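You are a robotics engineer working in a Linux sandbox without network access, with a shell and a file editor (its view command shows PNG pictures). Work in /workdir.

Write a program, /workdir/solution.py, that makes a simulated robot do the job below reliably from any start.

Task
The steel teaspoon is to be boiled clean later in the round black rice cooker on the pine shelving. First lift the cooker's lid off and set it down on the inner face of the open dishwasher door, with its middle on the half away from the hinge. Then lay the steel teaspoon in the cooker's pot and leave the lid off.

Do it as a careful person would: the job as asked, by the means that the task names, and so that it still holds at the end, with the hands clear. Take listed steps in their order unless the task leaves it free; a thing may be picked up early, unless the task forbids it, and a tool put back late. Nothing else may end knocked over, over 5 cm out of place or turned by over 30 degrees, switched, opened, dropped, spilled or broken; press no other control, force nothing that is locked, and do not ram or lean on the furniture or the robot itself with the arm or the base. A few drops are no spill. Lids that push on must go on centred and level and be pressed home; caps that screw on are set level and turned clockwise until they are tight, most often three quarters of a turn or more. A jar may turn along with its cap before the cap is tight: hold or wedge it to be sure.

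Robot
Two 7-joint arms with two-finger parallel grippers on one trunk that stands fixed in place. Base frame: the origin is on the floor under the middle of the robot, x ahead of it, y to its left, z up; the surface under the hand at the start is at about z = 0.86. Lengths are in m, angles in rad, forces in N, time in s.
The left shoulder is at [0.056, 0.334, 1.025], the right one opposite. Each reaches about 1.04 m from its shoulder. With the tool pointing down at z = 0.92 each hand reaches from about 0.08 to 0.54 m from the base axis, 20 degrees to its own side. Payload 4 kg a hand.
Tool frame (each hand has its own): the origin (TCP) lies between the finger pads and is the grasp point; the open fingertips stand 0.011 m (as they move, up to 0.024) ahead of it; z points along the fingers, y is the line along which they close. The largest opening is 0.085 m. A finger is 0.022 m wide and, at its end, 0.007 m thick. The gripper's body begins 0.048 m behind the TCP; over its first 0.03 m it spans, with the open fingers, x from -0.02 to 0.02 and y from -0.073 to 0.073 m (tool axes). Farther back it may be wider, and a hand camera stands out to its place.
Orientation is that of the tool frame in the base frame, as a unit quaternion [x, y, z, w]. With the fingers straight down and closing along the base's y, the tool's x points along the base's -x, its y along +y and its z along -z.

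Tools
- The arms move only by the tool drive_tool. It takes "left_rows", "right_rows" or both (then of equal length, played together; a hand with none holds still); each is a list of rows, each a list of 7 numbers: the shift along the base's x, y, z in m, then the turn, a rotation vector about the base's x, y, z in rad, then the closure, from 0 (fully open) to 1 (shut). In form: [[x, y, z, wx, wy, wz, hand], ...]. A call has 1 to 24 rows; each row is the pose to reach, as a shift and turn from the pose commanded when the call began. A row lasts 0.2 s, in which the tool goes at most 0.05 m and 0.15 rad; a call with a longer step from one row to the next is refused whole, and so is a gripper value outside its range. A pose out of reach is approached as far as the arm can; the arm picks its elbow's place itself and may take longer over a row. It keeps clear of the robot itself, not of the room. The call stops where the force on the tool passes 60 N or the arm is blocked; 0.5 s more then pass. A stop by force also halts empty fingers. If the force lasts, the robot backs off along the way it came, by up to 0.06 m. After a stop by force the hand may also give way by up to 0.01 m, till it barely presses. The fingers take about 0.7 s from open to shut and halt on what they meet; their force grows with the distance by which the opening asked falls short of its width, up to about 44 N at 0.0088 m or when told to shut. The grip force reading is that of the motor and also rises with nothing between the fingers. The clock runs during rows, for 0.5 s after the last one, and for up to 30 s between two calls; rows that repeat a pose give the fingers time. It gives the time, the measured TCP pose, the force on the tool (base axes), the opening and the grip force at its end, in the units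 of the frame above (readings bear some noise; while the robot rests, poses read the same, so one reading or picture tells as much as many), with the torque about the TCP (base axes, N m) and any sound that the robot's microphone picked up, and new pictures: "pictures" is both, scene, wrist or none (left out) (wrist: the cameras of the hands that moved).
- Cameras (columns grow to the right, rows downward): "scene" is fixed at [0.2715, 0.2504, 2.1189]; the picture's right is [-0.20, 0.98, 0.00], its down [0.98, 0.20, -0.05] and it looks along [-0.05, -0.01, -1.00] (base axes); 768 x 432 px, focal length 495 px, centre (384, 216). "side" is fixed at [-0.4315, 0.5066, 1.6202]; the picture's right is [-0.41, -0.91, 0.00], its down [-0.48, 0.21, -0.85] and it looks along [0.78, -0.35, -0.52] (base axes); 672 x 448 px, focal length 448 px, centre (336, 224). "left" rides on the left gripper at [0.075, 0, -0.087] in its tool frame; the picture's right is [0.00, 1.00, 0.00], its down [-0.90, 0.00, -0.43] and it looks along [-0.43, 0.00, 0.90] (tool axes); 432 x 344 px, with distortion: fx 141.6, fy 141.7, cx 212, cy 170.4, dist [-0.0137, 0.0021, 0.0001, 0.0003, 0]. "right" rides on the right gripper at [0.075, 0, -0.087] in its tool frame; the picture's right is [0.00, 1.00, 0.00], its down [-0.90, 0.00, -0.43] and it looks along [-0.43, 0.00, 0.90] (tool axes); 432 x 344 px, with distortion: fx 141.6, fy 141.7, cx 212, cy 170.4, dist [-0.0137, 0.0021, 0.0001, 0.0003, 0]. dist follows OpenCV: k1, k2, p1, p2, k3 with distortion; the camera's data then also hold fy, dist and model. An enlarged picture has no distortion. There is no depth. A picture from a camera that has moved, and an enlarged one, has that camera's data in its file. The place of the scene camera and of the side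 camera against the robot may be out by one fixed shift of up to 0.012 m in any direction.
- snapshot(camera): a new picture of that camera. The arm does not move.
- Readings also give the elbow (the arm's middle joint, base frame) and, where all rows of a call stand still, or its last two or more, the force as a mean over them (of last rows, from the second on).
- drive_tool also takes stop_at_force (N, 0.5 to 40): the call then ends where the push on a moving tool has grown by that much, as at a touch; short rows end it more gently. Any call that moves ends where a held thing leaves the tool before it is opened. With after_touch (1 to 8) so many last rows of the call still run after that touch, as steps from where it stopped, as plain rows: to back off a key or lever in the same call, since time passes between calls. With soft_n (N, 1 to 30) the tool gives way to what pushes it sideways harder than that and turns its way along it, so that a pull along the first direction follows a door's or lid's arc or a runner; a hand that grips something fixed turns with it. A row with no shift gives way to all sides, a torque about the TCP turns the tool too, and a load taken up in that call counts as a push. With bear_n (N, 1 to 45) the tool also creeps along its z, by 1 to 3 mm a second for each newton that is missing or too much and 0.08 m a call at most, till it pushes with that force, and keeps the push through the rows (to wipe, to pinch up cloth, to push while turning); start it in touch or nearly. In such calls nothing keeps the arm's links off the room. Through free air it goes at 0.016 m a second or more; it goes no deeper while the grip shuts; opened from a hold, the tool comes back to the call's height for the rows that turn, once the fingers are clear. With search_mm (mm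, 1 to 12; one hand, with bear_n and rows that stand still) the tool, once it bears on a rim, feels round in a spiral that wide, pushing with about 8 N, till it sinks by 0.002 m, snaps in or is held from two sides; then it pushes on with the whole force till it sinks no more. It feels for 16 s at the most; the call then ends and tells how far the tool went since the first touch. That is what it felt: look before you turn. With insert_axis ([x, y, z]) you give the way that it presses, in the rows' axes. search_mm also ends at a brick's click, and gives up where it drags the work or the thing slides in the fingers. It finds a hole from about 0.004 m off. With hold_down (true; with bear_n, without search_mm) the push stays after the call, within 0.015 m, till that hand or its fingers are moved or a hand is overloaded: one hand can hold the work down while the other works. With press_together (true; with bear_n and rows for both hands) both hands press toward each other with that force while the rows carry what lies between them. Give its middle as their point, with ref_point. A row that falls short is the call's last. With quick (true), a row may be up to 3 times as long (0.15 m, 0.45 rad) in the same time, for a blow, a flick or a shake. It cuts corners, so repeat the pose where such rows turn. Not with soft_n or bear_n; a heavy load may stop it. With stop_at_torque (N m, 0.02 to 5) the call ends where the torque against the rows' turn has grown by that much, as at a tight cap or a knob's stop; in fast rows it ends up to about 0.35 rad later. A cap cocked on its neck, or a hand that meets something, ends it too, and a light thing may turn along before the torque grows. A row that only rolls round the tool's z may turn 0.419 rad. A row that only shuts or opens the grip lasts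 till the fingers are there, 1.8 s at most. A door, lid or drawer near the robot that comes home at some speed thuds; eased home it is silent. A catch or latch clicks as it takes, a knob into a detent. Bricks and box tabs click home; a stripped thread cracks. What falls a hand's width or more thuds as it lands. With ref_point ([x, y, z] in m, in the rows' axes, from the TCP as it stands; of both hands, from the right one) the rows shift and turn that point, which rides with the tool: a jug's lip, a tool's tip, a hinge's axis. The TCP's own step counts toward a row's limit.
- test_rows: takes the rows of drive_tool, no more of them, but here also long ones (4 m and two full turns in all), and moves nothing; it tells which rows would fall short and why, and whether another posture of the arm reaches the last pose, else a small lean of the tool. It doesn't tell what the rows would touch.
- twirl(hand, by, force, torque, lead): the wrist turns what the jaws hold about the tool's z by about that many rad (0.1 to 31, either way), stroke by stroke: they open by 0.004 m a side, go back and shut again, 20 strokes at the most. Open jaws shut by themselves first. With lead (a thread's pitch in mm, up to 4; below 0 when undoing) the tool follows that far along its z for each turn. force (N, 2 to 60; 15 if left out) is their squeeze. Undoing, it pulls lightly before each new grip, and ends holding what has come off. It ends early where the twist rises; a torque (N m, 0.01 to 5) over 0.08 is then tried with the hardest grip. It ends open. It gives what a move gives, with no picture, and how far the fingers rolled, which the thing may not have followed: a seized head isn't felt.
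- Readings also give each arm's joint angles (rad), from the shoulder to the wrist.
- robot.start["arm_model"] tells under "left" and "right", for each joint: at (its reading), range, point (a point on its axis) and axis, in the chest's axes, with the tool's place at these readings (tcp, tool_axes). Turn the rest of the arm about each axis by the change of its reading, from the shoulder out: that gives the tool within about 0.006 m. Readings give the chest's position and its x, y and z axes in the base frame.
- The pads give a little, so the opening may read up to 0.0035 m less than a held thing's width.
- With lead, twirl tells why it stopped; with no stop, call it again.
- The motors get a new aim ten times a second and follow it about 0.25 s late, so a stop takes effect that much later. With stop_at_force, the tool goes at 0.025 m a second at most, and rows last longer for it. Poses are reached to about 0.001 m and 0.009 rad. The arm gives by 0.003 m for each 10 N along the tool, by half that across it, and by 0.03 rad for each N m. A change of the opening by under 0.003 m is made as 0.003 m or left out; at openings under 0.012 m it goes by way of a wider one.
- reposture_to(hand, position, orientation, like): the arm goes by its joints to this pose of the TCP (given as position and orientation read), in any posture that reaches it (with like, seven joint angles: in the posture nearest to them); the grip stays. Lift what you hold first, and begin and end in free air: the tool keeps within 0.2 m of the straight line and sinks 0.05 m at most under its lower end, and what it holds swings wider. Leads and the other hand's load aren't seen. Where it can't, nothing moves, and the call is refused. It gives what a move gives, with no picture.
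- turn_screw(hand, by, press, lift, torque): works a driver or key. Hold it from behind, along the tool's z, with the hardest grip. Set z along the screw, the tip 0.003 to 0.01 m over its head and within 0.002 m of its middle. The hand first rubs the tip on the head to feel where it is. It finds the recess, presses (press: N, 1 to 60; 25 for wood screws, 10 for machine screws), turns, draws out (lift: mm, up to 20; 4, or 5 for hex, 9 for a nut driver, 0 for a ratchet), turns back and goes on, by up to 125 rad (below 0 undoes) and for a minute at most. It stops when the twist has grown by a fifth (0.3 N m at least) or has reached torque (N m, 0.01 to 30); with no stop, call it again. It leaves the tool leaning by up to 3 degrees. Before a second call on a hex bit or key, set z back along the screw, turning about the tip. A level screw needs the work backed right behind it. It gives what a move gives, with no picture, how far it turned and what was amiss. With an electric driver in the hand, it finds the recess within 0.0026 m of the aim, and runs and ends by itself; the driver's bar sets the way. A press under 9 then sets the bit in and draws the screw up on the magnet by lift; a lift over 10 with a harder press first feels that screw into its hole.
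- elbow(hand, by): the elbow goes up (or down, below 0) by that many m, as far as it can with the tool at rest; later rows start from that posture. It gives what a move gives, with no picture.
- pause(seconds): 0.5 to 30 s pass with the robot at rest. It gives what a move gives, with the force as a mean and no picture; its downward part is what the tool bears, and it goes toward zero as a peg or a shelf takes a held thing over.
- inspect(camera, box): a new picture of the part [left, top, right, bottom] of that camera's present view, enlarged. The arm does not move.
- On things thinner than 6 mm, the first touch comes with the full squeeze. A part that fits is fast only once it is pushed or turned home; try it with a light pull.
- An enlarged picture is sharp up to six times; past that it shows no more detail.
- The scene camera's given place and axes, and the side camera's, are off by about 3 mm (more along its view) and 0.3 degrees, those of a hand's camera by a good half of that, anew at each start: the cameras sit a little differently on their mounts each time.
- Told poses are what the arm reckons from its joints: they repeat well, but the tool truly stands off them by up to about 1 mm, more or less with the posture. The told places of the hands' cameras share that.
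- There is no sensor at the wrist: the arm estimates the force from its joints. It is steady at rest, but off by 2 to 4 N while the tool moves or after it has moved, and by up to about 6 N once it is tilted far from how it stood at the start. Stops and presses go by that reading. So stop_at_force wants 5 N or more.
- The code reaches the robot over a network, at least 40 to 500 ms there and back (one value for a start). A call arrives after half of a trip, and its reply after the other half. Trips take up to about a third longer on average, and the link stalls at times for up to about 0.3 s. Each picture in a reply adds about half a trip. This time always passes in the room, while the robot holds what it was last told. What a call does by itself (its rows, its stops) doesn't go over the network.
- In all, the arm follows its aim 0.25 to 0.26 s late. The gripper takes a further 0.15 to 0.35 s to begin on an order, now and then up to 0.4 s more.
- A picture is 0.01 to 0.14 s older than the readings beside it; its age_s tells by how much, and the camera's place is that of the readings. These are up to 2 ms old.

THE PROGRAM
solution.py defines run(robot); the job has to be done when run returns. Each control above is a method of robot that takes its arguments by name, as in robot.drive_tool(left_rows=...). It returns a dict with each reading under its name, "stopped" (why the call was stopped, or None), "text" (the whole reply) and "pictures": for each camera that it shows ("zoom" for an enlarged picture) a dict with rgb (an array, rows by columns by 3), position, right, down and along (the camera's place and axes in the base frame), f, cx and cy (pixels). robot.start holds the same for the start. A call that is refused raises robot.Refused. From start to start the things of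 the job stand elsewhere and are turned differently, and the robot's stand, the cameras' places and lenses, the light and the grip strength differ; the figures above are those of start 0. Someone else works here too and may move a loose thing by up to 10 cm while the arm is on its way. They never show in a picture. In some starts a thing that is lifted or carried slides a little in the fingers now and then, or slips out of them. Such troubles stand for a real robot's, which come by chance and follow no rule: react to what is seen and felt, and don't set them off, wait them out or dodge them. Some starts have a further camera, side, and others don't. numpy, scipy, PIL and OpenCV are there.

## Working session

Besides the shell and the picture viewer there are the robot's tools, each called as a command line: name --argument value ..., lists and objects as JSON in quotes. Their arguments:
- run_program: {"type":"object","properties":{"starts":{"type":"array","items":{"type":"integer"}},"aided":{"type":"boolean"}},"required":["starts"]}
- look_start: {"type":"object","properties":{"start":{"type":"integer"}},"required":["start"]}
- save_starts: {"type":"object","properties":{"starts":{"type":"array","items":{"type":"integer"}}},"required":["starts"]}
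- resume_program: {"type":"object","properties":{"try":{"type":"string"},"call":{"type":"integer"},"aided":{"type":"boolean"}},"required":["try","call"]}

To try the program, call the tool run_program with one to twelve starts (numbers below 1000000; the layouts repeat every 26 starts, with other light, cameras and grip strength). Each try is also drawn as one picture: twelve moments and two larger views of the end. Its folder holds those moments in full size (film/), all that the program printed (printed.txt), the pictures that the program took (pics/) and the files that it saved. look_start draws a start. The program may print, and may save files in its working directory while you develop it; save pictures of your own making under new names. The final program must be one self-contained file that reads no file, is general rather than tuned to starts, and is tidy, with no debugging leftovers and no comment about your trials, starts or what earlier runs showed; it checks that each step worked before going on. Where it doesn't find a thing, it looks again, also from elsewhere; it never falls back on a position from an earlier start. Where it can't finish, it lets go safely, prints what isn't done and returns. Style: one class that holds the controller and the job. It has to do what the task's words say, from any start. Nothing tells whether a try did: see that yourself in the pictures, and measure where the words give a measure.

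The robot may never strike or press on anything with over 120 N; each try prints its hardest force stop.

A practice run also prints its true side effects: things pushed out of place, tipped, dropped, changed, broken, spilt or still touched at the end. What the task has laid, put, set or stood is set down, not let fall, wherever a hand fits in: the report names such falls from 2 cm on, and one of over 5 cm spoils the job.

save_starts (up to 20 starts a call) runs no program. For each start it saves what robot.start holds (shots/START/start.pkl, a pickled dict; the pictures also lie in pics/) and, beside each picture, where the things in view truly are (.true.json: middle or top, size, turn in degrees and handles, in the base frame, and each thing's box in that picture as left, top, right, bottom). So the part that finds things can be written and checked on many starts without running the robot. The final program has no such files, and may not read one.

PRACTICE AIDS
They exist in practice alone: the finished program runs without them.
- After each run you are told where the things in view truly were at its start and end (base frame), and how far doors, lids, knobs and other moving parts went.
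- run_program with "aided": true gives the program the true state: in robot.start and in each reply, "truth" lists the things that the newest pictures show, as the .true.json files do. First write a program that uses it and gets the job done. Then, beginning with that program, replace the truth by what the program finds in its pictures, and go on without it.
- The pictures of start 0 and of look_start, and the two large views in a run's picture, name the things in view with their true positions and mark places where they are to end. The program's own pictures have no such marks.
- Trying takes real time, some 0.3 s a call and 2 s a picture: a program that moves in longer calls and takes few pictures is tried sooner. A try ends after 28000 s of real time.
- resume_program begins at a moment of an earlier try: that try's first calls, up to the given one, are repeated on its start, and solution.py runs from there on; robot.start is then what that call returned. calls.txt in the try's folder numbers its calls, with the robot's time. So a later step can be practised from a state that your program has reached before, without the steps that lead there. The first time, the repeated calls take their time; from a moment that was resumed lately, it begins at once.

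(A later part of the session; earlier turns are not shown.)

```bash
cd /workdir && ls && cat main.py
```

```text
W.pkl
base_dev.py
devtail.py
fit2.py
fit3.py
geo.py
kin.py
main.py
mont.py
per.py
pics
runs
shots
showrun.py
solution.py
start0
summ.py
t1.py
t2.py
v
"""Set the rice cooker's lid on the open dishwasher door, then lay the teaspoon in the pot.

The left arm does the job and finds things by matching their outlines in its hand camera.
A tool pose is [x, y, z, lean_x, lean_y, heading]: the fingers point down with the camera
toward the heading, and are then leant by the rotation vector (lean_x, lean_y, 0).
A thing's place has the same six numbers.
"""
import itertools

import cv2
import numpy as np
from scipy.ndimage import map_coordinates, maximum_filter
from scipy.optimize import minimize
from scipy.spatial.transform import Rotation

# The kitchen's fittings, measured from the floor under the middle of the open door:
# x runs toward the hinge and the shelving, y toward the window.
SHELF_Z, DOOR_Z, SILL_Z = 0.860, 1.007, 1.078
FITTINGS = np.array([
    [[0.160, -0.250, 1.396], [0.700, 0.610, 2.000]],     # upper board with its jars
    [[0.164, -0.250, 0.000], [0.700, 0.610, SHELF_Z]],   # the cooker's board
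    [[0.160, 0.557, 0.000], [0.240, 0.610, 2.000]],      # upright of the shelving
    [[0.190, -0.170, 0.860], [0.650, 0.171, 1.355]],     # dishwasher
    [[-0.192, -0.168, 0.950], [0.200, 0.168, 1.016]],    # its door
    [[0.122, 0.655, 0.000], [0.700, 1.200, 2.000]],      # wall beside the window
    [[-1.000, 0.625, 0.000], [0.144, 1.200, SILL_Z]],    # sill
    [[-1.000, 0.809, 1.095], [0.122, 1.200, 2.000]],     # window
    [[0.057, 0.792, 1.245], [0.079, 0.810, 1.335]],      # its hinge
    [[-0.410, 0.600, 1.078], [-0.125, 0.800, 1.400]],    # potted plant
])
DOOR_RANGE = [[0.05, -0.35], [0.70, 0.30]]               # where the door is sought (base frame)
SHELF_AREA = [[0.18, 0.19], [0.58, 0.58]]
DOOR_AREA = [[-0.18, -0.16], [0.18, 0.16]]
SILL_AREA = [[-0.16, 0.60], [0.12, 0.82]]
LID_SPOT = [-0.052, 0.008]                               # on the far half, clear of the latch

# The things of the job. Heights on the lid count from its foot.
SEAT_Z, KNOB_HEIGHT, KNOB_WIDTH, LID_RADIUS = 0.978, 0.055, 0.043, 0.101
POT_DEPTHS, POT_RADII = [0.915, 0.935, 0.985], [0.055, 0.072, 0.083]
SPOON_AXIS = np.array([[-0.069, 0, 0.002], [-0.03, 0, 0.005], [0.01, 0, 0.011],
                       [0.047, 0, 0.001], [0.069, 0, 0.009]])

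# The hand: how far the nearly shut fingertips stand ahead of the TCP, and the openings used.
TIP, FULL_GAP, LID_GAP, SPOON_GAP = 0.024, 0.085, 0.070, 0.028
ATTEMPTS = 6


class LidAndSpoon:
    def __init__(self, robot):
        self.robot = robot
        self.reading = robot.start
        self.arm = robot.start["arm_model"]["left"]
        self.lens = robot.start["pictures"]["left"]
        self.gap = FULL_GAP
        self.heading = 0.0
        self.room = None
        self.pot = None
        self.camera_shift = np.zeros(3)
        self.undone = ["the lid is not on the dishwasher door", "the teaspoon is not in the pot"]

    # ---------------------------------------------------------------- geometry

    @staticmethod
    def turn_of(place):
        return (Rotation.from_rotvec([place[3], place[4], 0])
                * Rotation.from_rotvec([0, 0, place[5]])).as_matrix()

    @staticmethod
    def place_of(position, turn, near):
        """The six numbers for a position and turn, with the heading within half a turn of near."""
        axis = np.cross([0, 0, 1], turn[:, 2])
        lean = axis / max(np.linalg.norm(axis), 1e-9) * np.arccos(np.clip(turn[2, 2], -1, 1))
        flat = Rotation.from_rotvec(-lean).apply(turn[:, 0])
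        heading = near + np.angle((flat[0] + 1j * flat[1]) * np.exp(-1j * near))
        return np.r_[position, lean[:2], heading]

    @staticmethod
    def attitude(heading, pitch, roll=0):
        """A turn from degrees; a pitch above 0 swings the fingertips toward the heading."""
        return Rotation.from_euler("ZYX", [heading, -pitch, roll], degrees=True).as_matrix()

    def placed(self, place, points):
        return np.asarray(points) @ self.turn_of(place).T + place[:3]

    def tool_axes(self, pose):
        return self.turn_of(pose) * [1, -1, -1]

    def pose_at(self, position, heading, pitch, roll=0):
        return self.place_of(position, self.attitude(heading, pitch, roll), np.radians(heading))

    def room_pose(self, x, y, z, heading, pitch):
        return self.pose_at(self.placed(self.room, [x, y, z]), heading + np.degrees(self.room[5]), pitch)

    def in_room(self, points):
        return (points - self.room[:3]) @ self.turn_of(self.room)

    def backed(self, pose, back=0.0, up=0.0):
        """The pose drawn back along the fingers and raised."""
        return pose + np.r_[self.turn_of(pose)[:, 2] * back + [0, 0, up], 0, 0, 0]

    def bearing(self, position):
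        """The direction from the shoulder to a position, in degrees."""
        shoulder = self.arm["point"][0]
        return np.degrees(np.arctan2(position[1] - shoulder[1], position[0] - shoulder[0]))

    @property
    def pose(self):
        axes = Rotation.from_quat(self.reading["left_orientation"]).as_matrix()
        return self.place_of(self.reading["left_position"], axes * [1, -1, -1], self.heading)

    # ---------------------------------------------------------------- outlines

    @staticmethod
    def line(corners, count):
        """Evenly spaced points along a polyline."""
        corners = np.asarray(corners, float)
        run = np.r_[0, np.cumsum(np.linalg.norm(np.diff(corners, axis=0), axis=1))]
        return np.array([np.interp(np.linspace(0, run[-1], count), run, c) for c in corners.T]).T

    def ring(self, radius, z, middle=(0, 0), half=None, count=61):
        """A circle or, with half sizes, a rectangle with corners of that radius."""
        inset = np.zeros(2) if half is None else np.array(half) - radius
        angles = (np.arange(97) + 0.5) * np.pi / 48
        spokes = np.c_[np.cos(angles), np.sin(angles)]
        return self.line(np.c_[middle + inset * np.sign(spokes) + radius * spokes, np.full(97, z)], count)

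    def door_outline(self):
        rings = [self.ring(0.036, 1.008, (0.000, 0.004), (0.191, 0.166), 121),    # edge
                 self.ring(0.022, 1.015, (0.006, 0.000), (0.160, 0.140), 121),    # seal, outside
                 self.ring(0.013, 1.010, (0.004, 0.003), (0.146, 0.120), 121),    # seal, inside
                 self.ring(0.049, 1.006, (0.047, -0.033), (0.061, 0.061))]        # light panel
        return [ring - np.outer(ring[:, 0], [0, 0, 0.0175]) for ring in rings]

    def lid_outline(self):
        return [self.ring(0.1013, 0.010, count=91), self.ring(0.0216, KNOB_HEIGHT, count=41)]

    def pot_outline(self):
        return [self.ring(0.098, 0.984, count=91), self.ring(0.084, 0.984, count=91)]

    def spoon_outline(self):
        angles = np.linspace(-2.9, 2.9, 25)
        bowl = np.c_[0.0467 + 0.0225 * np.cos(angles),
                     0.0143 * np.sin(angles) * (1 - 0.06 * np.cos(angles)), np.full(25, 0.009)]
        side = np.array([[0.022, 0.0020, 0.0115], [0.005, 0.0024, 0.011], [-0.015, 0.0030, 0.008],
                         [-0.040, 0.0039, 0.004], [-0.065, 0.0043, 0.002], [-0.069, 0.0015, 0.002]])
        return [bowl, self.line(np.vstack([side, side[::-1] * [1, -1, 1]]), 48)]

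    def pad_outline(self):
        """The edges of the fully open finger pads, in the tool's axes."""
        inner, outer, tip, root = FULL_GAP / 2, FULL_GAP / 2 + 0.0065, 0.0105, -0.0265
        corners = np.array([[-0.011, inner, -0.01], [-0.011, inner, tip], [0.011, inner, tip],
                            [0.011, outer, tip], [0.011, outer, root], [0.011, inner, root],
                            [0.011, inner, tip]])
        return [self.line(corners * [1, side, 1], 70) for side in (1, -1)]

    # ---------------------------------------------------------------- seeing

    @staticmethod
    def project(view, points):
        """Column and row of base-frame points in a picture."""
        rays = points - view["position"]
        depth = np.maximum(rays @ view["along"], 0.01)
        x, y = rays @ view["right"] / depth, rays @ view["down"] / depth
        k1, k2, p1, p2, k3 = view.get("dist", np.zeros(5))
        r2 = x * x + y * y
        gain = 1 + r2 * (k1 + r2 * (k2 + r2 * k3))
        u = x * gain + 2 * p1 * x * y + p2 * (r2 + 2 * x * x)
        v = y * gain + 2 * p2 * x * y + p1 * (r2 + 2 * y * y)
        return view["cx"] - 0.5 + view["f"] * u, view["cy"] - 0.5 + view.get("fy", view["f"]) * v

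    @staticmethod
    def edges(rgb):
        """Edges as complex numbers: crispness as size, twice the gradient's direction as angle."""
        tone = cv2.GaussianBlur(np.log(rgb.astype(np.float32) + 20), (0, 0), 1.0)
        doubled = ((cv2.Sobel(tone, -1, 1, 0) + 1j * cv2.Sobel(tone, -1, 0, 1)) ** 2).mean(2) / 64
        slope = np.sqrt(np.abs(doubled)).astype(np.float32)
        across = 2 * np.exp(0.5j * np.angle(doubled))
        rows, columns = np.indices(slope.shape)
        flanks = sum(map_coordinates(slope, [rows + k * across.imag, columns + k * across.real],
                                     order=1, mode="nearest") for k in (1, -1)) / 2
        level = 0.15 * slope + 0.4 * maximum_filter(slope, 9) + 0.7 * np.median(slope) + 0.001
        return doubled / (slope ** 2 + 1e-12) * np.clip((slope - flanks) / level, 0, 1.2)

    def view_from(self, picture):
        axes = self.tool_axes(self.pose)
        return dict(picture, position=picture["position"] + axes @ self.camera_shift,
                    edges=self.edges(picture["rgb"]), tcp=self.pose[:3], axes=axes)

    def look(self, middle=None, radius=None):
        """A picture from the hand camera, enlarged around a level disc if one is given."""
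        if middle is None:
            return self.view_from(self.robot.snapshot(camera="left")["pictures"]["left"])
        first = self.robot.start
        carry = Rotation.from_quat(first["left_orientation"]).as_matrix() @ self.tool_axes(self.pose).T
        disc = (self.ring(radius, 0) + middle - self.pose[:3]) @ carry.T + first["left_position"]
        pixels = np.array(self.project(self.lens, disc))
        size = np.array(self.lens["rgb"].shape[1::-1])
        low = np.clip(pixels.min(1), 0, size - 60)
        high = np.clip(pixels.max(1), low + 60, size)
        reply = self.robot.inspect(camera="left", box=[int(v) for v in (*low, *high)])
        return self.view_from(reply["pictures"]["zoom"])

    def agreement(self, view, curve):
        """How well a curve runs along the picture's edges, from about 0 to 1."""
        u, v = self.project(view, curve)
        seen = map_coordinates(view["edges"], [(v[1:] + v[:-1]) / 2, (u[1:] + u[:-1]) / 2], order=1)
        return -(seen * np.exp(-2j * np.arctan2(np.diff(v), np.diff(u)))).real.mean()

    def match(self, views, outline, place):
        """The geometric mean of the agreements, so that every part of an outline has to show."""
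        turn = self.turn_of(place)
        parts = [np.mean([self.agreement(view, curve @ turn.T + place[:3]) for view in views])
                 for curve in outline]
        return np.prod(np.maximum(parts, 0.01)) ** (1 / len(parts))

    @staticmethod
    def climb(score, start, steps):
        """The nearest maximum of a score, varying the entries whose step is not zero."""
        basis = np.diag(steps)[np.flatnonzero(steps)]
        simplex = np.vstack([np.zeros(len(basis)), np.eye(len(basis))])
        best = minimize(lambda x: -score(start + x @ basis), simplex[0], method="Nelder-Mead",
                        options=dict(initial_simplex=simplex, xatol=0.03, fatol=0.001))
        return -best.fun, start + best.x @ basis

    def candidates(self, view, outline, z, corners, headings, cell):
        """The likeliest level places of an outline at height z, within the corners' bounds."""
        low, high = np.min(corners, 0)[:2], np.max(corners, 0)[:2]
        nx, ny = ((high - low) / cell).astype(int) + 1
        pad = int(np.linalg.norm(np.vstack(outline)[:, :2], axis=1).max() / cell) + 2
        x, y = np.meshgrid(low[0] + cell * np.arange(-pad, nx + pad), low[1] + cell * np.arange(-pad, ny + pad))
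        scores = np.ones((len(headings), ny, nx), np.float32)
        for curve in outline:
            u, v = self.project(view, np.dstack([x, y, np.full_like(x, z + curve[:, 2].mean())]))
            plan = self.edges(cv2.remap(view["rgb"], np.float32(u), np.float32(v), cv2.INTER_LINEAR))
            real, imag = (cv2.GaussianBlur(np.float32(part), (0, 0), 0.8) for part in (plan.real, plan.imag))
            for score, heading in zip(scores, headings):
                points = (curve[:, 0] + 1j * curve[:, 1]) * np.exp(1j * heading) / cell + pad * (1 + 1j)
                total = np.zeros((ny, nx), np.float32)
                for point, angle in zip((points[1:] + points[:-1]) / 2, 2 * np.angle(np.diff(points))):
                    i, j = round(point.imag), round(point.real)
                    total -= cv2.addWeighted(real[i:i + ny, j:j + nx], np.cos(angle),
                                             imag[i:i + ny, j:j + nx], np.sin(angle), 0)
                score *= np.maximum(total / len(points), 0.01)
        best = scores.max(0)
        rows, columns = np.nonzero(best == maximum_filter(best, 5))
        order = np.argsort(-best[rows, columns])[:6]
        return [np.array([low[0] + cell * j, low[1] + cell * i, z, 0, 0, headings[scores[:, i, j].argmax()]])
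                for i, j in zip(rows[order], columns[order])]

    def locate(self, view, outline, z, corners, headings=(0.0,), cell=0.0015):
        """The match and place of an outline that lies level at height z."""
        steps = [cell, cell, 0, 0, 0, 0.015 * (len(headings) > 1)]
        fits = [self.climb(lambda place: self.match([view], outline, place), start, steps)
                for start in self.candidates(view, outline, z, corners, headings, cell)]
        return max(fits, key=lambda fit: fit[0])

    def calibrate_camera(self, views):
        """Find how the camera sits on its mount from where it shows the finger pads."""
        pads = self.pad_outline()

        def score(shift):
            return np.mean([self.agreement(view, (pad - shift) @ view["axes"].T + view["tcp"])
                            for view in views for pad in pads])

        grid = np.array(list(itertools.product(np.arange(-3, 4) * 0.0015, repeat=3)))
        starts = sorted(grid, key=score)[-4:]
        fit, shift = max((self.climb(score, start, [0.0007] * 3) for start in starts), key=lambda f: f[0])
        if fit > 0.25:
            self.camera_shift = self.camera_shift + shift
            for view in views:
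                view["position"] = view["position"] + view["axes"] @ shift
        return fit

    # ---------------------------------------------------------------- arm and clearance

    def chain(self, joints):
        """The TCP, the tool's axes, and each joint's point and axis, at these joint angles."""
< truncated lines 300-373 >
...nce(self.line([shoulder, elbow, wrist], 24), 0.048))
        return least

    def best_path(self, options, gap):
        """Of (cost, poses) options, the cheapest in reach, where a lack of room adds to the cost."""
        def squeeze(clearance):
            return (max(0.0, 0.028 - clearance) / 0.009) ** 2 if clearance > 0.005 else np.inf

        rough = [cost + squeeze(self.hand_clearance(poses[-1], gap)) for cost, poses in options]
        best_cost, best = np.inf, None
        for index in np.argsort(rough)[:250]:
            if rough[index] >= best_cost - 0.2:
                break
            cost, poses = options[index]
            cost += squeeze(self.path_clearance(poses, gap))
            if cost < best_cost:
                best_cost, best = cost, poses
        return best

    # ---------------------------------------------------------------- moving

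    def drive(self, rows, **options):
        """Play rows with the present opening; False if the call was stopped."""
        rows = [[*map(float, row), float(1 - self.gap / FULL_GAP)] for row in rows]
        self.reading = self.robot.drive_tool(left_rows=rows, **options)
        return not self.reading["stopped"]

    def travel(self, *poses, step=0.035, **options):
        """Go through the poses; False if the tool was stopped on the way."""
        path = self.steps_through(self.pose, poses, step)
        for first in range(0, len(path), 24):
            here, part = self.pose, path[first:first + 24]
            back = self.turn_of(here).T
            self.heading = (here[5] + part[-1][5]) / 2
            rows = [np.r_[pose[:3] - here[:3], Rotation.from_matrix(self.turn_of(pose) @ back).as_rotvec()]
                    for pose in part]
            if not self.drive(rows, **options):
                return False
        return True

    def go(self, *poses, gap=None):
        """Move the empty hand through free air."""
        self.gap = self.gap if gap is None else gap
        if not self.travel(*poses):
            raise RuntimeError("the arm was stopped on its way: " + self.reading["stopped"])

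    def touch_down(self, pose):
        """Creep toward a pose; True if something was met on the way."""
        return not self.travel(pose, step=0.003, stop_at_force=6)

    def set_gap(self, gap):
        self.gap = gap
        self.drive(np.zeros((2, 6)))
        return self.reading["left_finger_gap"]

    def go_home(self):
        """Bring the arm to its upright posture in front of the shoulder, camera ahead."""
        pose = self.pose_at([0.28, 0.33, 1.24], 0, 30)
        self.reading = self.robot.reposture_to(
            hand="left", position=pose[:3].tolist(), like=[0, -0.5, 0, 1.7, 0, 1.4, 0],
            orientation=Rotation.from_matrix(self.tool_axes(pose)).as_quat().tolist())
        self.heading = 0.0

    def lobby(self):
        """A pose in the free space between the door, the shelving and the sill."""
        return self.room_pose(0.07, 0.38, 1.15, 0, 35)

    # ---------------------------------------------------------------- the kitchen

    def find_door(self):
        """Place the fittings by the open door: roughly from afar, then from beside it."""
        outline, headings = self.door_outline(), np.radians(np.arange(-20, 21))
        views = [self.view_from(self.lens)]
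        self.go_home()
        for retry in (self.pose_at([0.28, 0.24, 1.24], -25, 28), self.pose_at([0.26, 0.15, 1.24], -50, 25), None):
            views.append(self.look())
            fit, self.room = self.locate(views[-1], outline, 0, DOOR_RANGE, headings, 0.003)
            if fit > 0.25:
                break
            if retry is None:
                self.room = None
                raise RuntimeError("the open dishwasher door was not found")
            self.go(retry)
        self.go(self.room_pose(0.0, 0.21, 1.2, -45, 28))
        views.append(self.look())
        self.calibrate_camera(views)
        fit, room = self.locate(views[-1], outline, 0, [self.room - 0.02, self.room + 0.02], headings, 0.002)
        if fit > 0.25:
            self.room = room
        self.go(self.lobby())

    def find_disc(self, rim, z, area, stations):
        """The place of a level round rim in an area, looked for from one station after another."""
        corners = self.placed(self.room, [[x, y, z + rim[0, 2]] for x, y in itertools.product(*zip(*area))])
        for station in stations:
            self.go(station, gap=FULL_GAP)
            fit, place = self.locate(self.look(corners.mean(0), 0.23), [rim], z, corners)
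            if fit > 0.27:
                return place
        return None

    def shelf_stations(self):
        return [self.room_pose(x, y, z, 0, 42) for x, y, z in
                ((0.15, 0.38, 1.15), (0.22, 0.32, 1.10), (0.27, 0.43, 1.09))]

    def door_stations(self):
        return [self.room_pose(x, y, 1.19, heading, 28) for x, y, heading in ((-0.03, 0.15, -55), (0.02, 0.1, -70))]

    # ---------------------------------------------------------------- the lid

    def knob_of(self, lid):
        return self.placed(lid, [0, 0, KNOB_HEIGHT])

    def lid_from_close(self, lid):
        """The lid's place as seen from over it, or None if its rim and knob don't show."""
        rim, knob = self.lid_outline()
        view = self.look(lid[:3] + [0, 0, 0.02], 0.115)
        rim_fit, lid = self.locate(view, [rim], lid[2], [lid - 0.04, lid + 0.04], cell=0.001)
        knob_fit, lid = self.locate(view, [knob], lid[2], [lid - 0.008, lid + 0.008], cell=0.0006)
        return lid if rim_fit > 0.2 and knob_fit > 0.25 else None

    def holds_lid(self):
        return abs(self.reading["left_finger_gap"] - KNOB_WIDTH) < 0.008

    def grip_lid(self, lid):
        """Take the lid by its knob, with the hand leaning back to fit under the upper board."""
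        knob, options = self.knob_of(lid), []
        for pitch, swing in itertools.product((34, 38, 42, 46, 50), (0, -12, 12)):
            grip = self.pose_at(knob, self.bearing(knob) + swing, pitch)
            options.append((((pitch - 38) / 12) ** 2 + (swing / 15) ** 2, [self.backed(grip, 0.075), grip]))
        path = self.best_path(options, LID_GAP)
        if path is None:
            raise RuntimeError("the hand has no room to reach the lid's knob")
        hover, grip = path
        self.go(hover, gap=LID_GAP)
        lid = self.lid_from_close(lid)
        if lid is None or np.linalg.norm(self.knob_of(lid) - knob) > 0.02:
            return False
        grip[:3] = self.knob_of(lid)
        self.go(self.backed(grip, 0.04))
        self.touch_down(grip)
        if np.linalg.norm(self.pose[:3] - grip[:3]) < 0.008:
            self.set_gap(0)
            if self.holds_lid():
                return True
        self.let_go(LID_GAP)
        return False

    def let_go(self, gap):
        self.set_gap(gap)
        self.go(self.backed(self.pose, 0.06, 0.01))

    def carry_lid(self):
        """Lift the lid, take it round the dishwasher's corner and lower it till the door bears it."""
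        start = self.pose
        x, y, z = self.in_room(start[:3])
        way = [(x, y, z + 0.025)]
        if y > DOOR_AREA[1][1]:
            way += [(x - 0.02, np.clip(y, 0.32, 0.42), 1.065), (0.14, 0.33, 1.095), (0.06, 0.22, 1.095)]
        way += [(*LID_SPOT, 1.09), (*LID_SPOT, DOOR_Z + KNOB_HEIGHT - 0.02)]
        pitch = np.degrees(np.linalg.norm(start[3:5]))
        poses = [self.pose_at(point, self.bearing(point), pitch) for point in self.placed(self.room, way[1:])]
        lifted = self.travel(self.backed(start, up=0.025), step=0.008) and self.holds_lid()
        if lifted and self.travel(*poses[:-1], step=0.025) and self.holds_lid():
            self.touch_down(poses[-1])
        self.let_go(LID_GAP)

    def lid_is_placed(self, lid):
        x, y, _ = self.in_room(lid[:3])
        return -0.11 < x < -0.035 and abs(y) < 0.07

    def move_lid(self):
        rim = self.lid_outline()[0]
        places = [(SEAT_Z, SHELF_AREA, self.shelf_stations()), (DOOR_Z + 0.002, DOOR_AREA, self.door_stations())]
        for _ in range(ATTEMPTS):
            over_door = self.in_room(self.pose[:3])[1] < 0.2
            lid = self.find_disc(rim, *places[int(over_door)])
            if lid is None:
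                self.go(self.lobby())
            elif self.lid_is_placed(lid):
                self.go(self.lobby())
                return
            elif self.grip_lid(lid):
                self.carry_lid()
        raise RuntimeError("the lid could not be brought to the door")

    # ---------------------------------------------------------------- the teaspoon

    def find_pot(self):
        outline = self.pot_outline()
        pot = self.find_disc(outline[0], 0, SHELF_AREA, self.shelf_stations())
        if pot is None:
            raise RuntimeError("the open cooker was not found")
        self.go(self.backed(self.pose_at(pot[:3] + [0, 0, 1.03], self.bearing(pot), 42), 0.075))
        view = self.look(pot[:3] + [0, 0, 0.98], 0.11)
        fit, self.pot = self.locate(view, outline, 0, [pot - 0.03, pot + 0.03], cell=0.001)
        return view

    def find_spoon(self):
        corners = self.placed(self.room, [[x, y, SILL_Z] for x, y in itertools.product(*zip(*SILL_AREA))])
        for x, y, heading in ((-0.01, 0.59, 65), (-0.02, 0.61, 95), (-0.04, 0.64, 30)):
            self.go(self.room_pose(x, y, 1.2, heading, 25), gap=FULL_GAP)
            fit, spoon = self.locate(self.look(corners.mean(0), 0.16), self.spoon_outline(), SILL_Z, corners,
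                                     np.radians(np.arange(0, 360, 2.5)), 0.0011)
            if fit > 0.26:
                return spoon
        return None

    def spoon_from_close(self, spoon):
        view = self.look(spoon[:3], 0.08)
        fit, spoon = self.locate(view, self.spoon_outline(), spoon[2], [spoon - 0.015, spoon + 0.015],
                                 spoon[5] + np.radians(np.arange(-12, 12.1, 1)), 0.0006)
        return spoon if fit > 0.22 else None

    def spoon_grip(self, spoon, flip, pitch, roll):
        """The pose that pinches the spoon's middle with the fingertips just over the surface."""
        turn = self.attitude(np.degrees(spoon[5]) + flip, pitch, roll)
        rise = 0.011 * abs(turn[2, 0]) + (SPOON_GAP / 2 + 0.007) * abs(turn[2, 1])
        return self.place_of(spoon[:3] + [0, 0, rise] + TIP * turn[:, 2], turn, np.radians(self.bearing(spoon)))

    def sill_stage(self, pose):
        return np.r_[self.placed(self.room, [-0.01, 0.58, 1.18]), pose[3:5] / 2, pose[5]]

    def grip_spoon(self, spoon):
        """Pinch the handle; gives the spoon's place in the hand, or None."""
        options = []
        for flip, pitch, roll in itertools.product((180, 0), range(-25, 36, 5), range(-20, 21, 4)):
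            grip = self.spoon_grip(spoon, flip, pitch, roll)
            cost = (roll / 10) ** 2 + (((pitch - 8) / 18) ** 2 if flip else 1 + ((pitch - 25) / 18) ** 2)
            options.append((cost, [self.sill_stage(grip), self.backed(grip, 0.03, 0.02), grip]))
        path = self.best_path(options, SPOON_GAP)
        if path is None:
            raise RuntimeError("the hand has no room to reach the teaspoon")
        stage, hover, grip = path
        self.go(stage, hover, gap=SPOON_GAP + 0.01)
        for back in (0.018, None):
            seen = self.spoon_from_close(spoon)
            if seen is None:
                break
            grip, spoon = grip + seen - spoon, seen
            if back:
                self.go(self.backed(grip, up=back), gap=SPOON_GAP)
                if self.touch_down(self.backed(grip, up=-0.004)):
                    self.go(self.backed(self.pose, up=0.002))
            elif self.set_gap(0) > 0.0008:
                back = self.turn_of(self.pose).T
                return self.place_of(back @ (spoon - self.pose)[:3], back @ self.turn_of(spoon), 0)
        self.set_gap(SPOON_GAP)
        self.go(self.backed(self.pose, up=0.04), stage)
        return None

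    def holds_spoon(self):
        return 0.0008 < self.reading["left_finger_gap"] < 0.015

    def laying_path(self, held):
        """The way into the pot that ends with the spoon across its middle, the bowl end lower."""
        options, bearing = [], self.bearing(self.pot)
        across = np.array([np.sin(np.radians(bearing)), -np.cos(np.radians(bearing))])
        for swing, dip, roll in itertools.product(range(-150, 151, 30), (-10, -4, 2, 8, 14, 20, 26), (0, -12, 12)):
            lying = self.attitude(bearing + swing + np.degrees(held[5]), -dip, roll)
            turn = lying @ self.turn_of(held).T
            lay = self.place_of(self.pot[:3] + [0, 0, 0.925] - turn @ held[:3], turn, np.radians(bearing))
            cost = ((dip - 10) / 10) ** 2 + (roll / 12) ** 2 + (swing / 150) ** 2
            outside = np.r_[self.lobby()[:3], 0.6 * across, lay[5]]
            over = np.r_[self.pot[:3] + [0, 0, 1.065], 0.72 * across, lay[5]]
            mouth = self.backed(lay, up=0.045)
            options.append((cost, [outside, over, mouth, lay]))
        return self.best_path(options, 0.01)

    def carry_spoon(self, held):
        start = self.pose
        if not (self.travel(self.backed(start, up=0.03), step=0.008) and self.holds_spoon()):
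            self.go(self.backed(start, up=0.05), self.sill_stage(start))
            return False
        self.look(self.pose[:3], 0.07)
        if not (self.travel(self.sill_stage(start), step=0.025) and self.holds_spoon()):
            return False
        path = self.laying_path(held)
        if path is None:
            raise RuntimeError("the hand has no room to reach into the pot")
        outside, over, mouth, lay = path
        if self.travel(outside, over, step=0.025) and self.holds_spoon():
            self.look(self.pose[:3], 0.07)
            if self.travel(mouth, step=0.005, stop_at_force=7):
                self.touch_down(self.backed(lay, up=-0.015))
            self.look(self.pose[:3], 0.07)
            self.set_gap(0.022)
            self.go(mouth, over)
        self.go(outside, self.lobby())
        return True

    def move_spoon(self):
        self.find_pot()
        self.go(self.lobby())
        for _ in range(ATTEMPTS):
            spoon = self.find_spoon()
            if spoon is None:
                raise RuntimeError("the teaspoon was not found")
            held = self.grip_spoon(spoon)
            if held is not None and self.carry_spoon(held):
                self.find_pot()
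                self.go(self.lobby())
                return

    def run(self):
        try:
            self.find_door()
            for step in (self.move_lid, self.move_spoon):
                step()
                self.undone.pop(0)
            print("Done: the lid is on the dishwasher door and the teaspoon is in the pot.")
        except (RuntimeError, self.robot.Refused) as trouble:
            print(f"Not done: {' and '.join(self.undone)}, because {trouble}.")


def run(robot):
    LidAndSpoon(robot).run()
```

```bash
cd /workdir && cat devtail.py geo.py showrun.py t1.py t2.py; ls runs
```

```text
import pickle, sys
np.set_printoptions(precision=3, suppress=True, linewidth=200)
class Dev(LidAndSpoon):
    def __init__(s, robot):
        s.f = open('log.txt', 'w', buffering=1); s.views = []; s.T = {}; s.n = 0
        outer = s
        class Proxy:
            def __getattr__(p, name):
                a = getattr(robot, name)
                if name in ('start', 'Refused'): return a
                def call(**kw):
                    r = a(**kw); outer.n += 1; outer.note(name, r); return r
                return call
        s.note('start', robot.start)
        super().__init__(Proxy())
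    def log(s, *a): print(*a, file=s.f)
    def who(s):
        f = sys._getframe(2); out = []
        while f:
            n = f.f_code.co_name
            if n == 'run': break
            if n not in ('call', 'drive', 'travel', 'note', 'view_from') and n not in out: out.append(n)
            f = f.f_back
        return '<'.join(out[:2])
    def note(s, name, r):
        t = r.get('truth') or []
        new = {x['name']: x for x in (t['things'] if isinstance(t, dict) else t)}
        s.T = {**s.T, **new}
        if 'left_position' in r and name not in ('snapshot', 'inspect'):
            s.log(s.n, s.who(), r['t'], np.array(r['left_position']), 'F', r['left_wrist_force'], 'gap', r['left_finger_gap'], 'q', np.round(r['left_joint angles'], 1), (r['stopped'] or '')[:110], *[l for l in r['text'].split('\n') if not l.startswith(('left_', 'right_', 'chest', 't:', 'stopped'))])
        for k in ('rice cooker lid', 'teaspoon'):
            if k in new:
                v = (new[k]['centre'], new[k]['yaw'], new[k]['tilt'], new[k]['foot_top_z'])
                if getattr(s, k, None) != v: setattr(s, k, v); s.log('      TRUE', k, *v)
    def view_from(s, *a, **k):
        v = super().view_from(*a, **k); v['id'] = len(s.views); v['truth'] = s.T; v['who'] = s.who(); v['gap'] = s.reading['left_finger_gap']; s.views.append(v); return v
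    def locate(s, view, *a, **k):
        r = super().locate(view, *a, **k); s.log('    see', view['id'], s.who(), round(r[0], 2), r[1][:3], np.degrees(r[1][3:]).round(1)); return r
    def best_path(s, options, gap):
        r = super().best_path(options, gap)
        s.log('    plan', None if r is None else (r[-1][:3], np.degrees(r[-1][3:]).round(0), 'clear', round(float(s.path_clearance(r, gap)), 3))); return r
    def calibrate_camera(s, v):
        r = super().calibrate_camera(v); s.log('    cal', r, s.camera_shift * 1000); return r
def run(robot):
    j = Dev(robot)
    try: j.run()
    finally: pickle.dump(dict(room=j.room, pot=j.pot, views=[{k: x for k, x in v.items() if k != 'edges'} for v in j.views]), open('views.pkl', 'wb'))
import numpy as np,cv2,pickle
from summ import truth
from mont import mont
def load(s): return pickle.load(open(f'shots/{s}/start.pkl','rb'))
def offset(s): return np.array(truth(s%26)['open dishwasher door']['top'])-[0.205,-0.049,1.008]
def project(p,P):
    d=np.asarray(P,float)-p['position']
    z=d@p['along']; x=d@p['right']/z; y=d@p['down']/z
    if 'dist' in p and p['dist'] is not None:
        k1,k2,p1,p2,k3=p['dist']; r=x*x+y*y; g=1+k1*r+k2*r*r+k3*r**3
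        x,y=x*g+2*p1*x*y+p2*(r+2*x*x),y*g+p1*(r+2*y*y)+2*p2*x*y
    u=p['cx']+p['f']*x; v=p['cy']+p.get('fy',p['f'])*y
    u=np.where(z>0,u,-1e4)
    return np.stack([u,v],-1)
def plane(p,o,a,b,w,h,res,half=0.5):
    j,i=np.meshgrid(np.arange(w),np.arange(h))
    P=np.array(o)+j[...,None]*res*np.array(a)+i[...,None]*res*np.array(b)
    uv=(project(p,P)-half).astype(np.float32)
    return cv2.remap(p['rgb'],uv[...,0],uv[...,1],cv2.INTER_CUBIC)
def grid(im,a0,da,b0,db,step=0.05):
    im=im.copy();h,w=im.shape[:2];ov=im.copy()
    for k in range(-60,60):
        u=int(round((k*step-a0)/da))
        if 0<=u<w: cv2.line(ov,(u,0),(u,h),(0,255,255),1); 
        v=int(round((k*step-b0)/db))
        if 0<=v<h: cv2.line(ov,(0,v),(w,v),(0,255,255),1)
    im=cv2.addWeighted(im,0.75,ov,0.25,0)
    for k in range(-60,60,2):
        u=int(round((k*step-a0)/da));v=int(round((k*step-b0)/db))
        if 0<=u<w: cv2.putText(im,'%.2f'%(k*step),(u,12),0,0.4,(255,0,0),1)
        if 0<=v<h: cv2.putText(im,'%.2f'%(k*step),(0,v),0,0.4,(255,0,0),1)
    return im
def ray(p,uv):
    K=np.array([[p['f'],0,p['cx']],[0,p.get('fy',p['f']),p['cy']],[0,0,1]])
    x,y=cv2.undistortPoints(np.array([[uv]],float),K,np.array(p.get('dist',np.zeros(5)),float))[0,0]
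    d=p['along']+x*p['right']+y*p['down'];return d/np.linalg.norm(d)
def tri(obs):
    A=np.zeros((3,3));b=np.zeros(3)
    for p,uv in obs:
        d=ray(p,uv);M=np.eye(3)-np.outer(d,d);A+=M;b+=M@p['position']
    P=np.linalg.solve(A,b);return P.round(3),[np.round(project(p,P)-uv,1) for p,uv in obs]
from geo import *
import glob,sys
run=glob.glob(f'runs/{sys.argv[1]}_*')[0]
fs=sorted(glob.glob(run+'/pics/*.png'))
sel=sys.argv[2:]
ims=[]
for f in fs:
    n=f.split('/')[-1]
    if (sel and n[:3] not in sel) or (not sel and n[:3]=='000'): continue
    i=cv2.imread(f)[...,::-1].copy()
    i=(255*(i/255)**0.65).astype(np.uint8)
    if i.shape[1]>432:
        i=cv2.resize(i,None,fx=344/i.shape[0],fy=344/i.shape[0],interpolation=cv2.INTER_AREA);c=i.shape[1]//2;i=i[:,c-216:c+216].copy()
    cv2.putText(i,n,(5,20),0,0.6,(255,0,0),2);ims.append(i)
mont(ims,min(4,len(ims)),'v/a.png')
from geo import *
import glob,types,time,main
from scipy.spatial.transform import Rotation
np.set_printoptions(precision=4,suppress=True,linewidth=170)
V={int(f.split('start')[1].split('/')[0]):pickle.load(open(f,'rb')) for f in sorted(glob.glob('runs/007_*/views.pkl'))}
def job(s=0):
    return main.LidAndSpoon(types.SimpleNamespace(start=load(s%26)))
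d0=load(0);R0=Rotation.from_quat(d0['left_orientation']).as_matrix();p0=d0['pictures']['left']
a=np.radians(25.5);C0=np.array([[0,1,0],[-np.cos(a),0,-np.sin(a)],[-np.sin(a),0,np.cos(a)]]).T
def view(J,p):
    ax=np.array([p['right'],p['down'],p['along']]).T@C0.T
    return dict(p,position=p['position']+ax@J.camera_shift,edges=J.edges(p['rgb']),axes=ax,tcp=p['position']-ax@[0.075,0,-0.087])
if __name__=='__main__':
  W={}
  for s,v in V.items():
    J=job(s);t=time.time();vs=[view(J,v['home']),view(J,v['door'])]
    f=J.calibrate_camera(vs);print(s,'cal',round(f,2),J.camera_shift*1000,round(time.time()-t,1))
    W[s]={k:view(J,v[k]) for k in v if k!='truth'};W[s]['truth']=v['truth']
    D=offset(s)[:2]+[0.281,-0.049]
    for k in('home','door'):
        t=time.time();f,p=J.locate(W[s][k],J.door_outline(),0,main.DOOR_RANGE,np.radians(np.arange(-20,21,1.0)),0.003);print('   ',k,round(f,2),((p[:2]-D)*1000).round(1),np.degrees(p[5]).round(2),round(time.time()-t,1),end='')
    T=v['truth']['teaspoon'];t=time.time();f,p=J.locate(W[s]['sill'],J.spoon_outline(),1.078,main.SILL_AREA+D,np.radians(np.arange(0,360,2.5)),0.0011);print('  spoon',round(f,2),((p[:2]-T['centre'][:2])*1000).round(1),((np.degrees(p[5])-T['yaw']+180)%360-180).round(2),round(time.time()-t,1))
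  pickle.dump(W,open('W.pkl','wb'))
  for n,x0 in(('rim',[0.0985,0.993]),('rim',[0.1015,0.986]),('rim',[0.096,0.998]),('knob',[0.0213,1.034])):
    print(n,J.climb(lambda x:np.mean([J.agreement(w[k],J.ring(x[0],x[1],w['truth']['rice cooker lid']['centre'][:2])) for w in W.values() for k in('shelf','lid','home')]),np.array(x0),[0.001,0.002]))
from t1 import *
import itertools
from main import *
def goto(J,poses):
    q=np.array(J.reading['left_joint angles'])
    for p in J.steps_through(J.pose,poses,0.025):
        q=J.solve(p,q);assert q is not None
    J.heading=p[5];J.reading=dict(J.reading,left_position=p[:3],left_orientation=Rotation.from_matrix(J.tool_axes(p)).as_quat());J.reading['left_joint angles']=q
for s in range(26):
    J=job(s);T=truth(s);J.room=np.r_[offset(s)+[0.281,-0.049,0],0,0,0]
    J.reading=dict(J.reading,left_position=[0.28,0.33,1.24],left_orientation=Rotation.from_matrix(J.tool_axes(J.pose_at([0,0,0],0,30))).as_quat());J.reading['left_joint angles']=[0.01,-0.555,0.005,1.71,0.007,1.466,0]
    J.pot=np.r_[T['rice cooker lid']['centre'][:2],0,0,0,0]
    goto(J,[J.lobby(),J.room_pose(-0.01,0.59,1.2,65,25)])
    spoon=np.r_[T['teaspoon']['centre'][:2],1.078,0,0,np.radians(T['teaspoon']['yaw'])]
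    options=[];lab={};t=time.time()
    for flip, pitch, roll in itertools.product((180, 0), range(-25, 36, 5), range(-20, 21, 4)):
        grip = J.spoon_grip(spoon, flip, pitch, roll)
        cost = (roll / 10) ** 2 + (((pitch - 8) / 18) ** 2 if flip else 1 + ((pitch - 25) / 18) ** 2)
        options.append((cost, [J.sill_stage(grip), J.backed(grip, 0.03, 0.02), grip]));lab[id(options[-1][1])]=(flip,pitch,roll)
    p=J.best_path(options,SPOON_GAP)
    if p is None: print(s,'none');continue
    print(s,lab[id(p)],round(J.path_clearance(p,SPOON_GAP),3),round(time.time()-t,1),end=' | ');t=time.time()
    goto(J,p);back=J.turn_of(J.pose).T;held=J.place_of(back@(spoon-J.pose)[:3],back@J.turn_of(spoon),0);goto(J,p[:1])
    l=J.laying_path(held)
    if l is None: print('nolay');continue
    R=J.turn_of(l[-1])@J.turn_of(held)
    ends=np.array([J.placed(q,J.placed(held,SPOON_AXIS)) for q in J.steps_through(l[0],l[1:3],0.01)]).reshape(-1,3)
    print(np.degrees(l[-1][3:]).round(),Rotation.from_matrix(R).as_euler('ZYX',degrees=True).round(),round(J.path_clearance(l,0.01),3),'spoon',round(J.clearance(ends,0),3),round(time.time()-t,1))
003_start0
004_start0
005_start0
006_start0
007_start28
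007_start30
007_start33
007_start44
007_start45
007_start47
007_start49
007_start50
```

```bash
cd /workdir && sed -n 296,378p main.py; cat summ.py mont.py; diff <(cat main.py devtail.py) solution.py && echo same
```

```text
            if np.linalg.norm(error) < 0.0005:
                return joints
            jacobian = np.vstack([np.cross(axes, tcp - points).T, 0.3 * axes.T])
            change = jacobian.T @ np.linalg.solve(jacobian @ jacobian.T + 1e-4 * np.eye(6), error)
            joints = np.clip(joints + change, low, high)
        return None

    @staticmethod
    def hand_balls(gap):
        """Balls [x, y, z, radius] that cover the hand and wrist but the pads; z runs up the arm."""
        balls = [[0, 0, z, 0.041] for z in (0.125, 0.16, 0.195, 0.23, 0.265)]
        balls += [[0, 0, 0.31, 0.06], [-0.036, 0, 0.09, 0.02], [-0.036, 0, 0.11, 0.02]]
        for side in (1, -1):
            balls += [[0, side * 0.02, 0.08, 0.028], [0.078, side * 0.008, 0.098, 0.02],
                      [0.064, side * 0.032, 0.15, 0.017]]
            for x in (0.01, -0.01):
                balls += [[x, side * (0.021 + 0.5 * gap), 0.027, 0.01],
                          [x, side * (0.037 + 0.3 * gap), 0.048, 0.01],
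                          [x, side * (0.052 + 0.15 * gap), 0.069, 0.01]]
        return np.array(balls)

    def clearance(self, points, radii):
        """The least distance of balls from the fittings, and from the cooker once it is known."""
        local = self.in_room(points)[:, None]
        beyond = np.maximum(FITTINGS[:, 0] - local, local - FITTINGS[:, 1])
        distance = (np.linalg.norm(np.maximum(beyond, 0), axis=2) + np.minimum(beyond.max(2), 0)).min(1)
        if self.pot is not None:
            out, z = np.linalg.norm(points[:, :2] - self.pot[:2], axis=1), points[:, 2]
            aside = np.maximum(out - LID_RADIUS, np.interp(z, POT_DEPTHS, POT_RADII) - out)
            distance = np.minimum(distance, np.hypot(np.maximum(aside, 0), np.maximum(z - POT_DEPTHS[-1], 0)))
        return (distance - radii).min()

    def hand_clearance(self, pose, gap):
        balls = self.hand_balls(gap)
        return self.clearance(self.placed(pose, balls[:, :3]), balls[:, 3])

    @staticmethod
    def steps_through(start, poses, step):
        path = []
        for pose in poses:
            change = pose - start
            count = int(max(np.linalg.norm(change[:3]) / step, np.linalg.norm(change[3:]) / 0.11)) + 1
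            path += [start + change * k / count for k in range(1, count + 1)]
            start = pose
        return path

    def path_clearance(self, poses, gap):
        """The least clearance of arm and hand on the way through poses; -1 if out of reach."""
        joints, least = np.array(self.reading["left_joint angles"]), np.inf
        for pose in self.steps_through(self.pose, poses, 0.025):
            joints = self.solve(pose, joints)
            if joints is None:
                return -1.0
            shoulder, elbow, wrist = self.chain(joints)[2][[1, 3, 5]]
            least = min(least, self.hand_clearance(pose, gap), self.clearance(elbow[None], 0.07),
                        self.clearance(self.line([shoulder, elbow, wrist], 24), 0.048))
        return least

    def best_path(self, options, gap):
        """Of (cost, poses) options, the cheapest in reach, where a lack of room adds to the cost."""
        def squeeze(clearance):
            return (max(0.0, 0.028 - clearance) / 0.009) ** 2 if clearance > 0.005 else np.inf

        rough = [cost + squeeze(self.hand_clearance(poses[-1], gap)) for cost, poses in options]
        best_cost, best = np.inf, None
        for index in np.argsort(rough)[:250]:
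            if rough[index] >= best_cost - 0.2:
                break
            cost, poses = options[index]
            cost += squeeze(self.path_clearance(poses, gap))
            if cost < best_cost:
                best_cost, best = cost, poses
        return best

    # ---------------------------------------------------------------- moving

    def drive(self, rows, **options):
        """Play rows with the present opening; False if the call was stopped."""
        rows = [[*map(float, row), float(1 - self.gap / FULL_GAP)] for row in rows]
        self.reading = self.robot.drive_tool(left_rows=rows, **options)
        return not self.reading["stopped"]

    def travel(self, *poses, step=0.035, **options):
import pickle,json,glob,numpy as np,sys
def truth(s):
    T={}
    for f in glob.glob(f'shots/{s}/pics/*.true.json'):
        for t in json.load(open(f))['things']: T.setdefault(t['name'],t)
    return T
if __name__=='__main__':
  for s in range(26):
    d=pickle.load(open(f'shots/{s}/start.pkl','rb')); T=truth(s)
    l=T.get('rice cooker lid',{});g=T.get('open dishwasher door',{});sp=T.get('teaspoon',{});dd=T.get('dishwasher door',{})
    print(s,'lid',l.get('centre'),l.get('yaw'),l.get('size'),'| goal',g.get('top'),g.get('yaw'),'piv',dd.get('pivot'),'| spoon',sp.get('centre'),sp.get('yaw'),sp.get('size'),sp.get('tilt'))
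  for s in range(26):
    d=pickle.load(open(f'shots/{s}/start.pkl','rb')); T=truth(s)
    print(s,d['left_position'],d['right_position'],d['chest position'],d['pictures']['scene']['position'],d['pictures']['scene']['f'],d['pictures']['scene']['along'],d['pictures'].get('side',{}).get('position'),d['pictures']['left']['f'])
  names=set()
  for s in range(26): names|=set(truth(s))
  print(names)
import pickle,numpy as np,cv2,sys
def mont(ims,cols,path,scale=1):
    h=max(i.shape[0] for i in ims);w=max(i.shape[1] for i in ims)
    rows=(len(ims)+cols-1)//cols
    M=np.zeros((rows*h,cols*w,3),np.uint8)
    for k,i in enumerate(ims): M[k//cols*h:k//cols*h+i.shape[0],k%cols*w:k%cols*w+i.shape[1]]=i
    if scale!=1: M=cv2.resize(M,None,fx=scale,fy=scale,interpolation=cv2.INTER_AREA if scale<1 else cv2.INTER_CUBIC)
    cv2.imwrite(path,M[...,::-1])
if __name__=='__main__':
  for cam in ['scene','side','left']:
    ims=[]
    for s in range(26):
        d=pickle.load(open(f'shots/{s}/start.pkl','rb'))
        if cam in d['pictures']:
            i=d['pictures'][cam]['rgb'].copy(); cv2.putText(i,str(s),(10,30),0,1,(255,0,0),2); ims.append(i)
    for k in range(0,len(ims),9):
        mont(ims[k:k+9],3,f'v/{cam}{k//9}.png',0.85 if cam!='left' else 1)
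same
```

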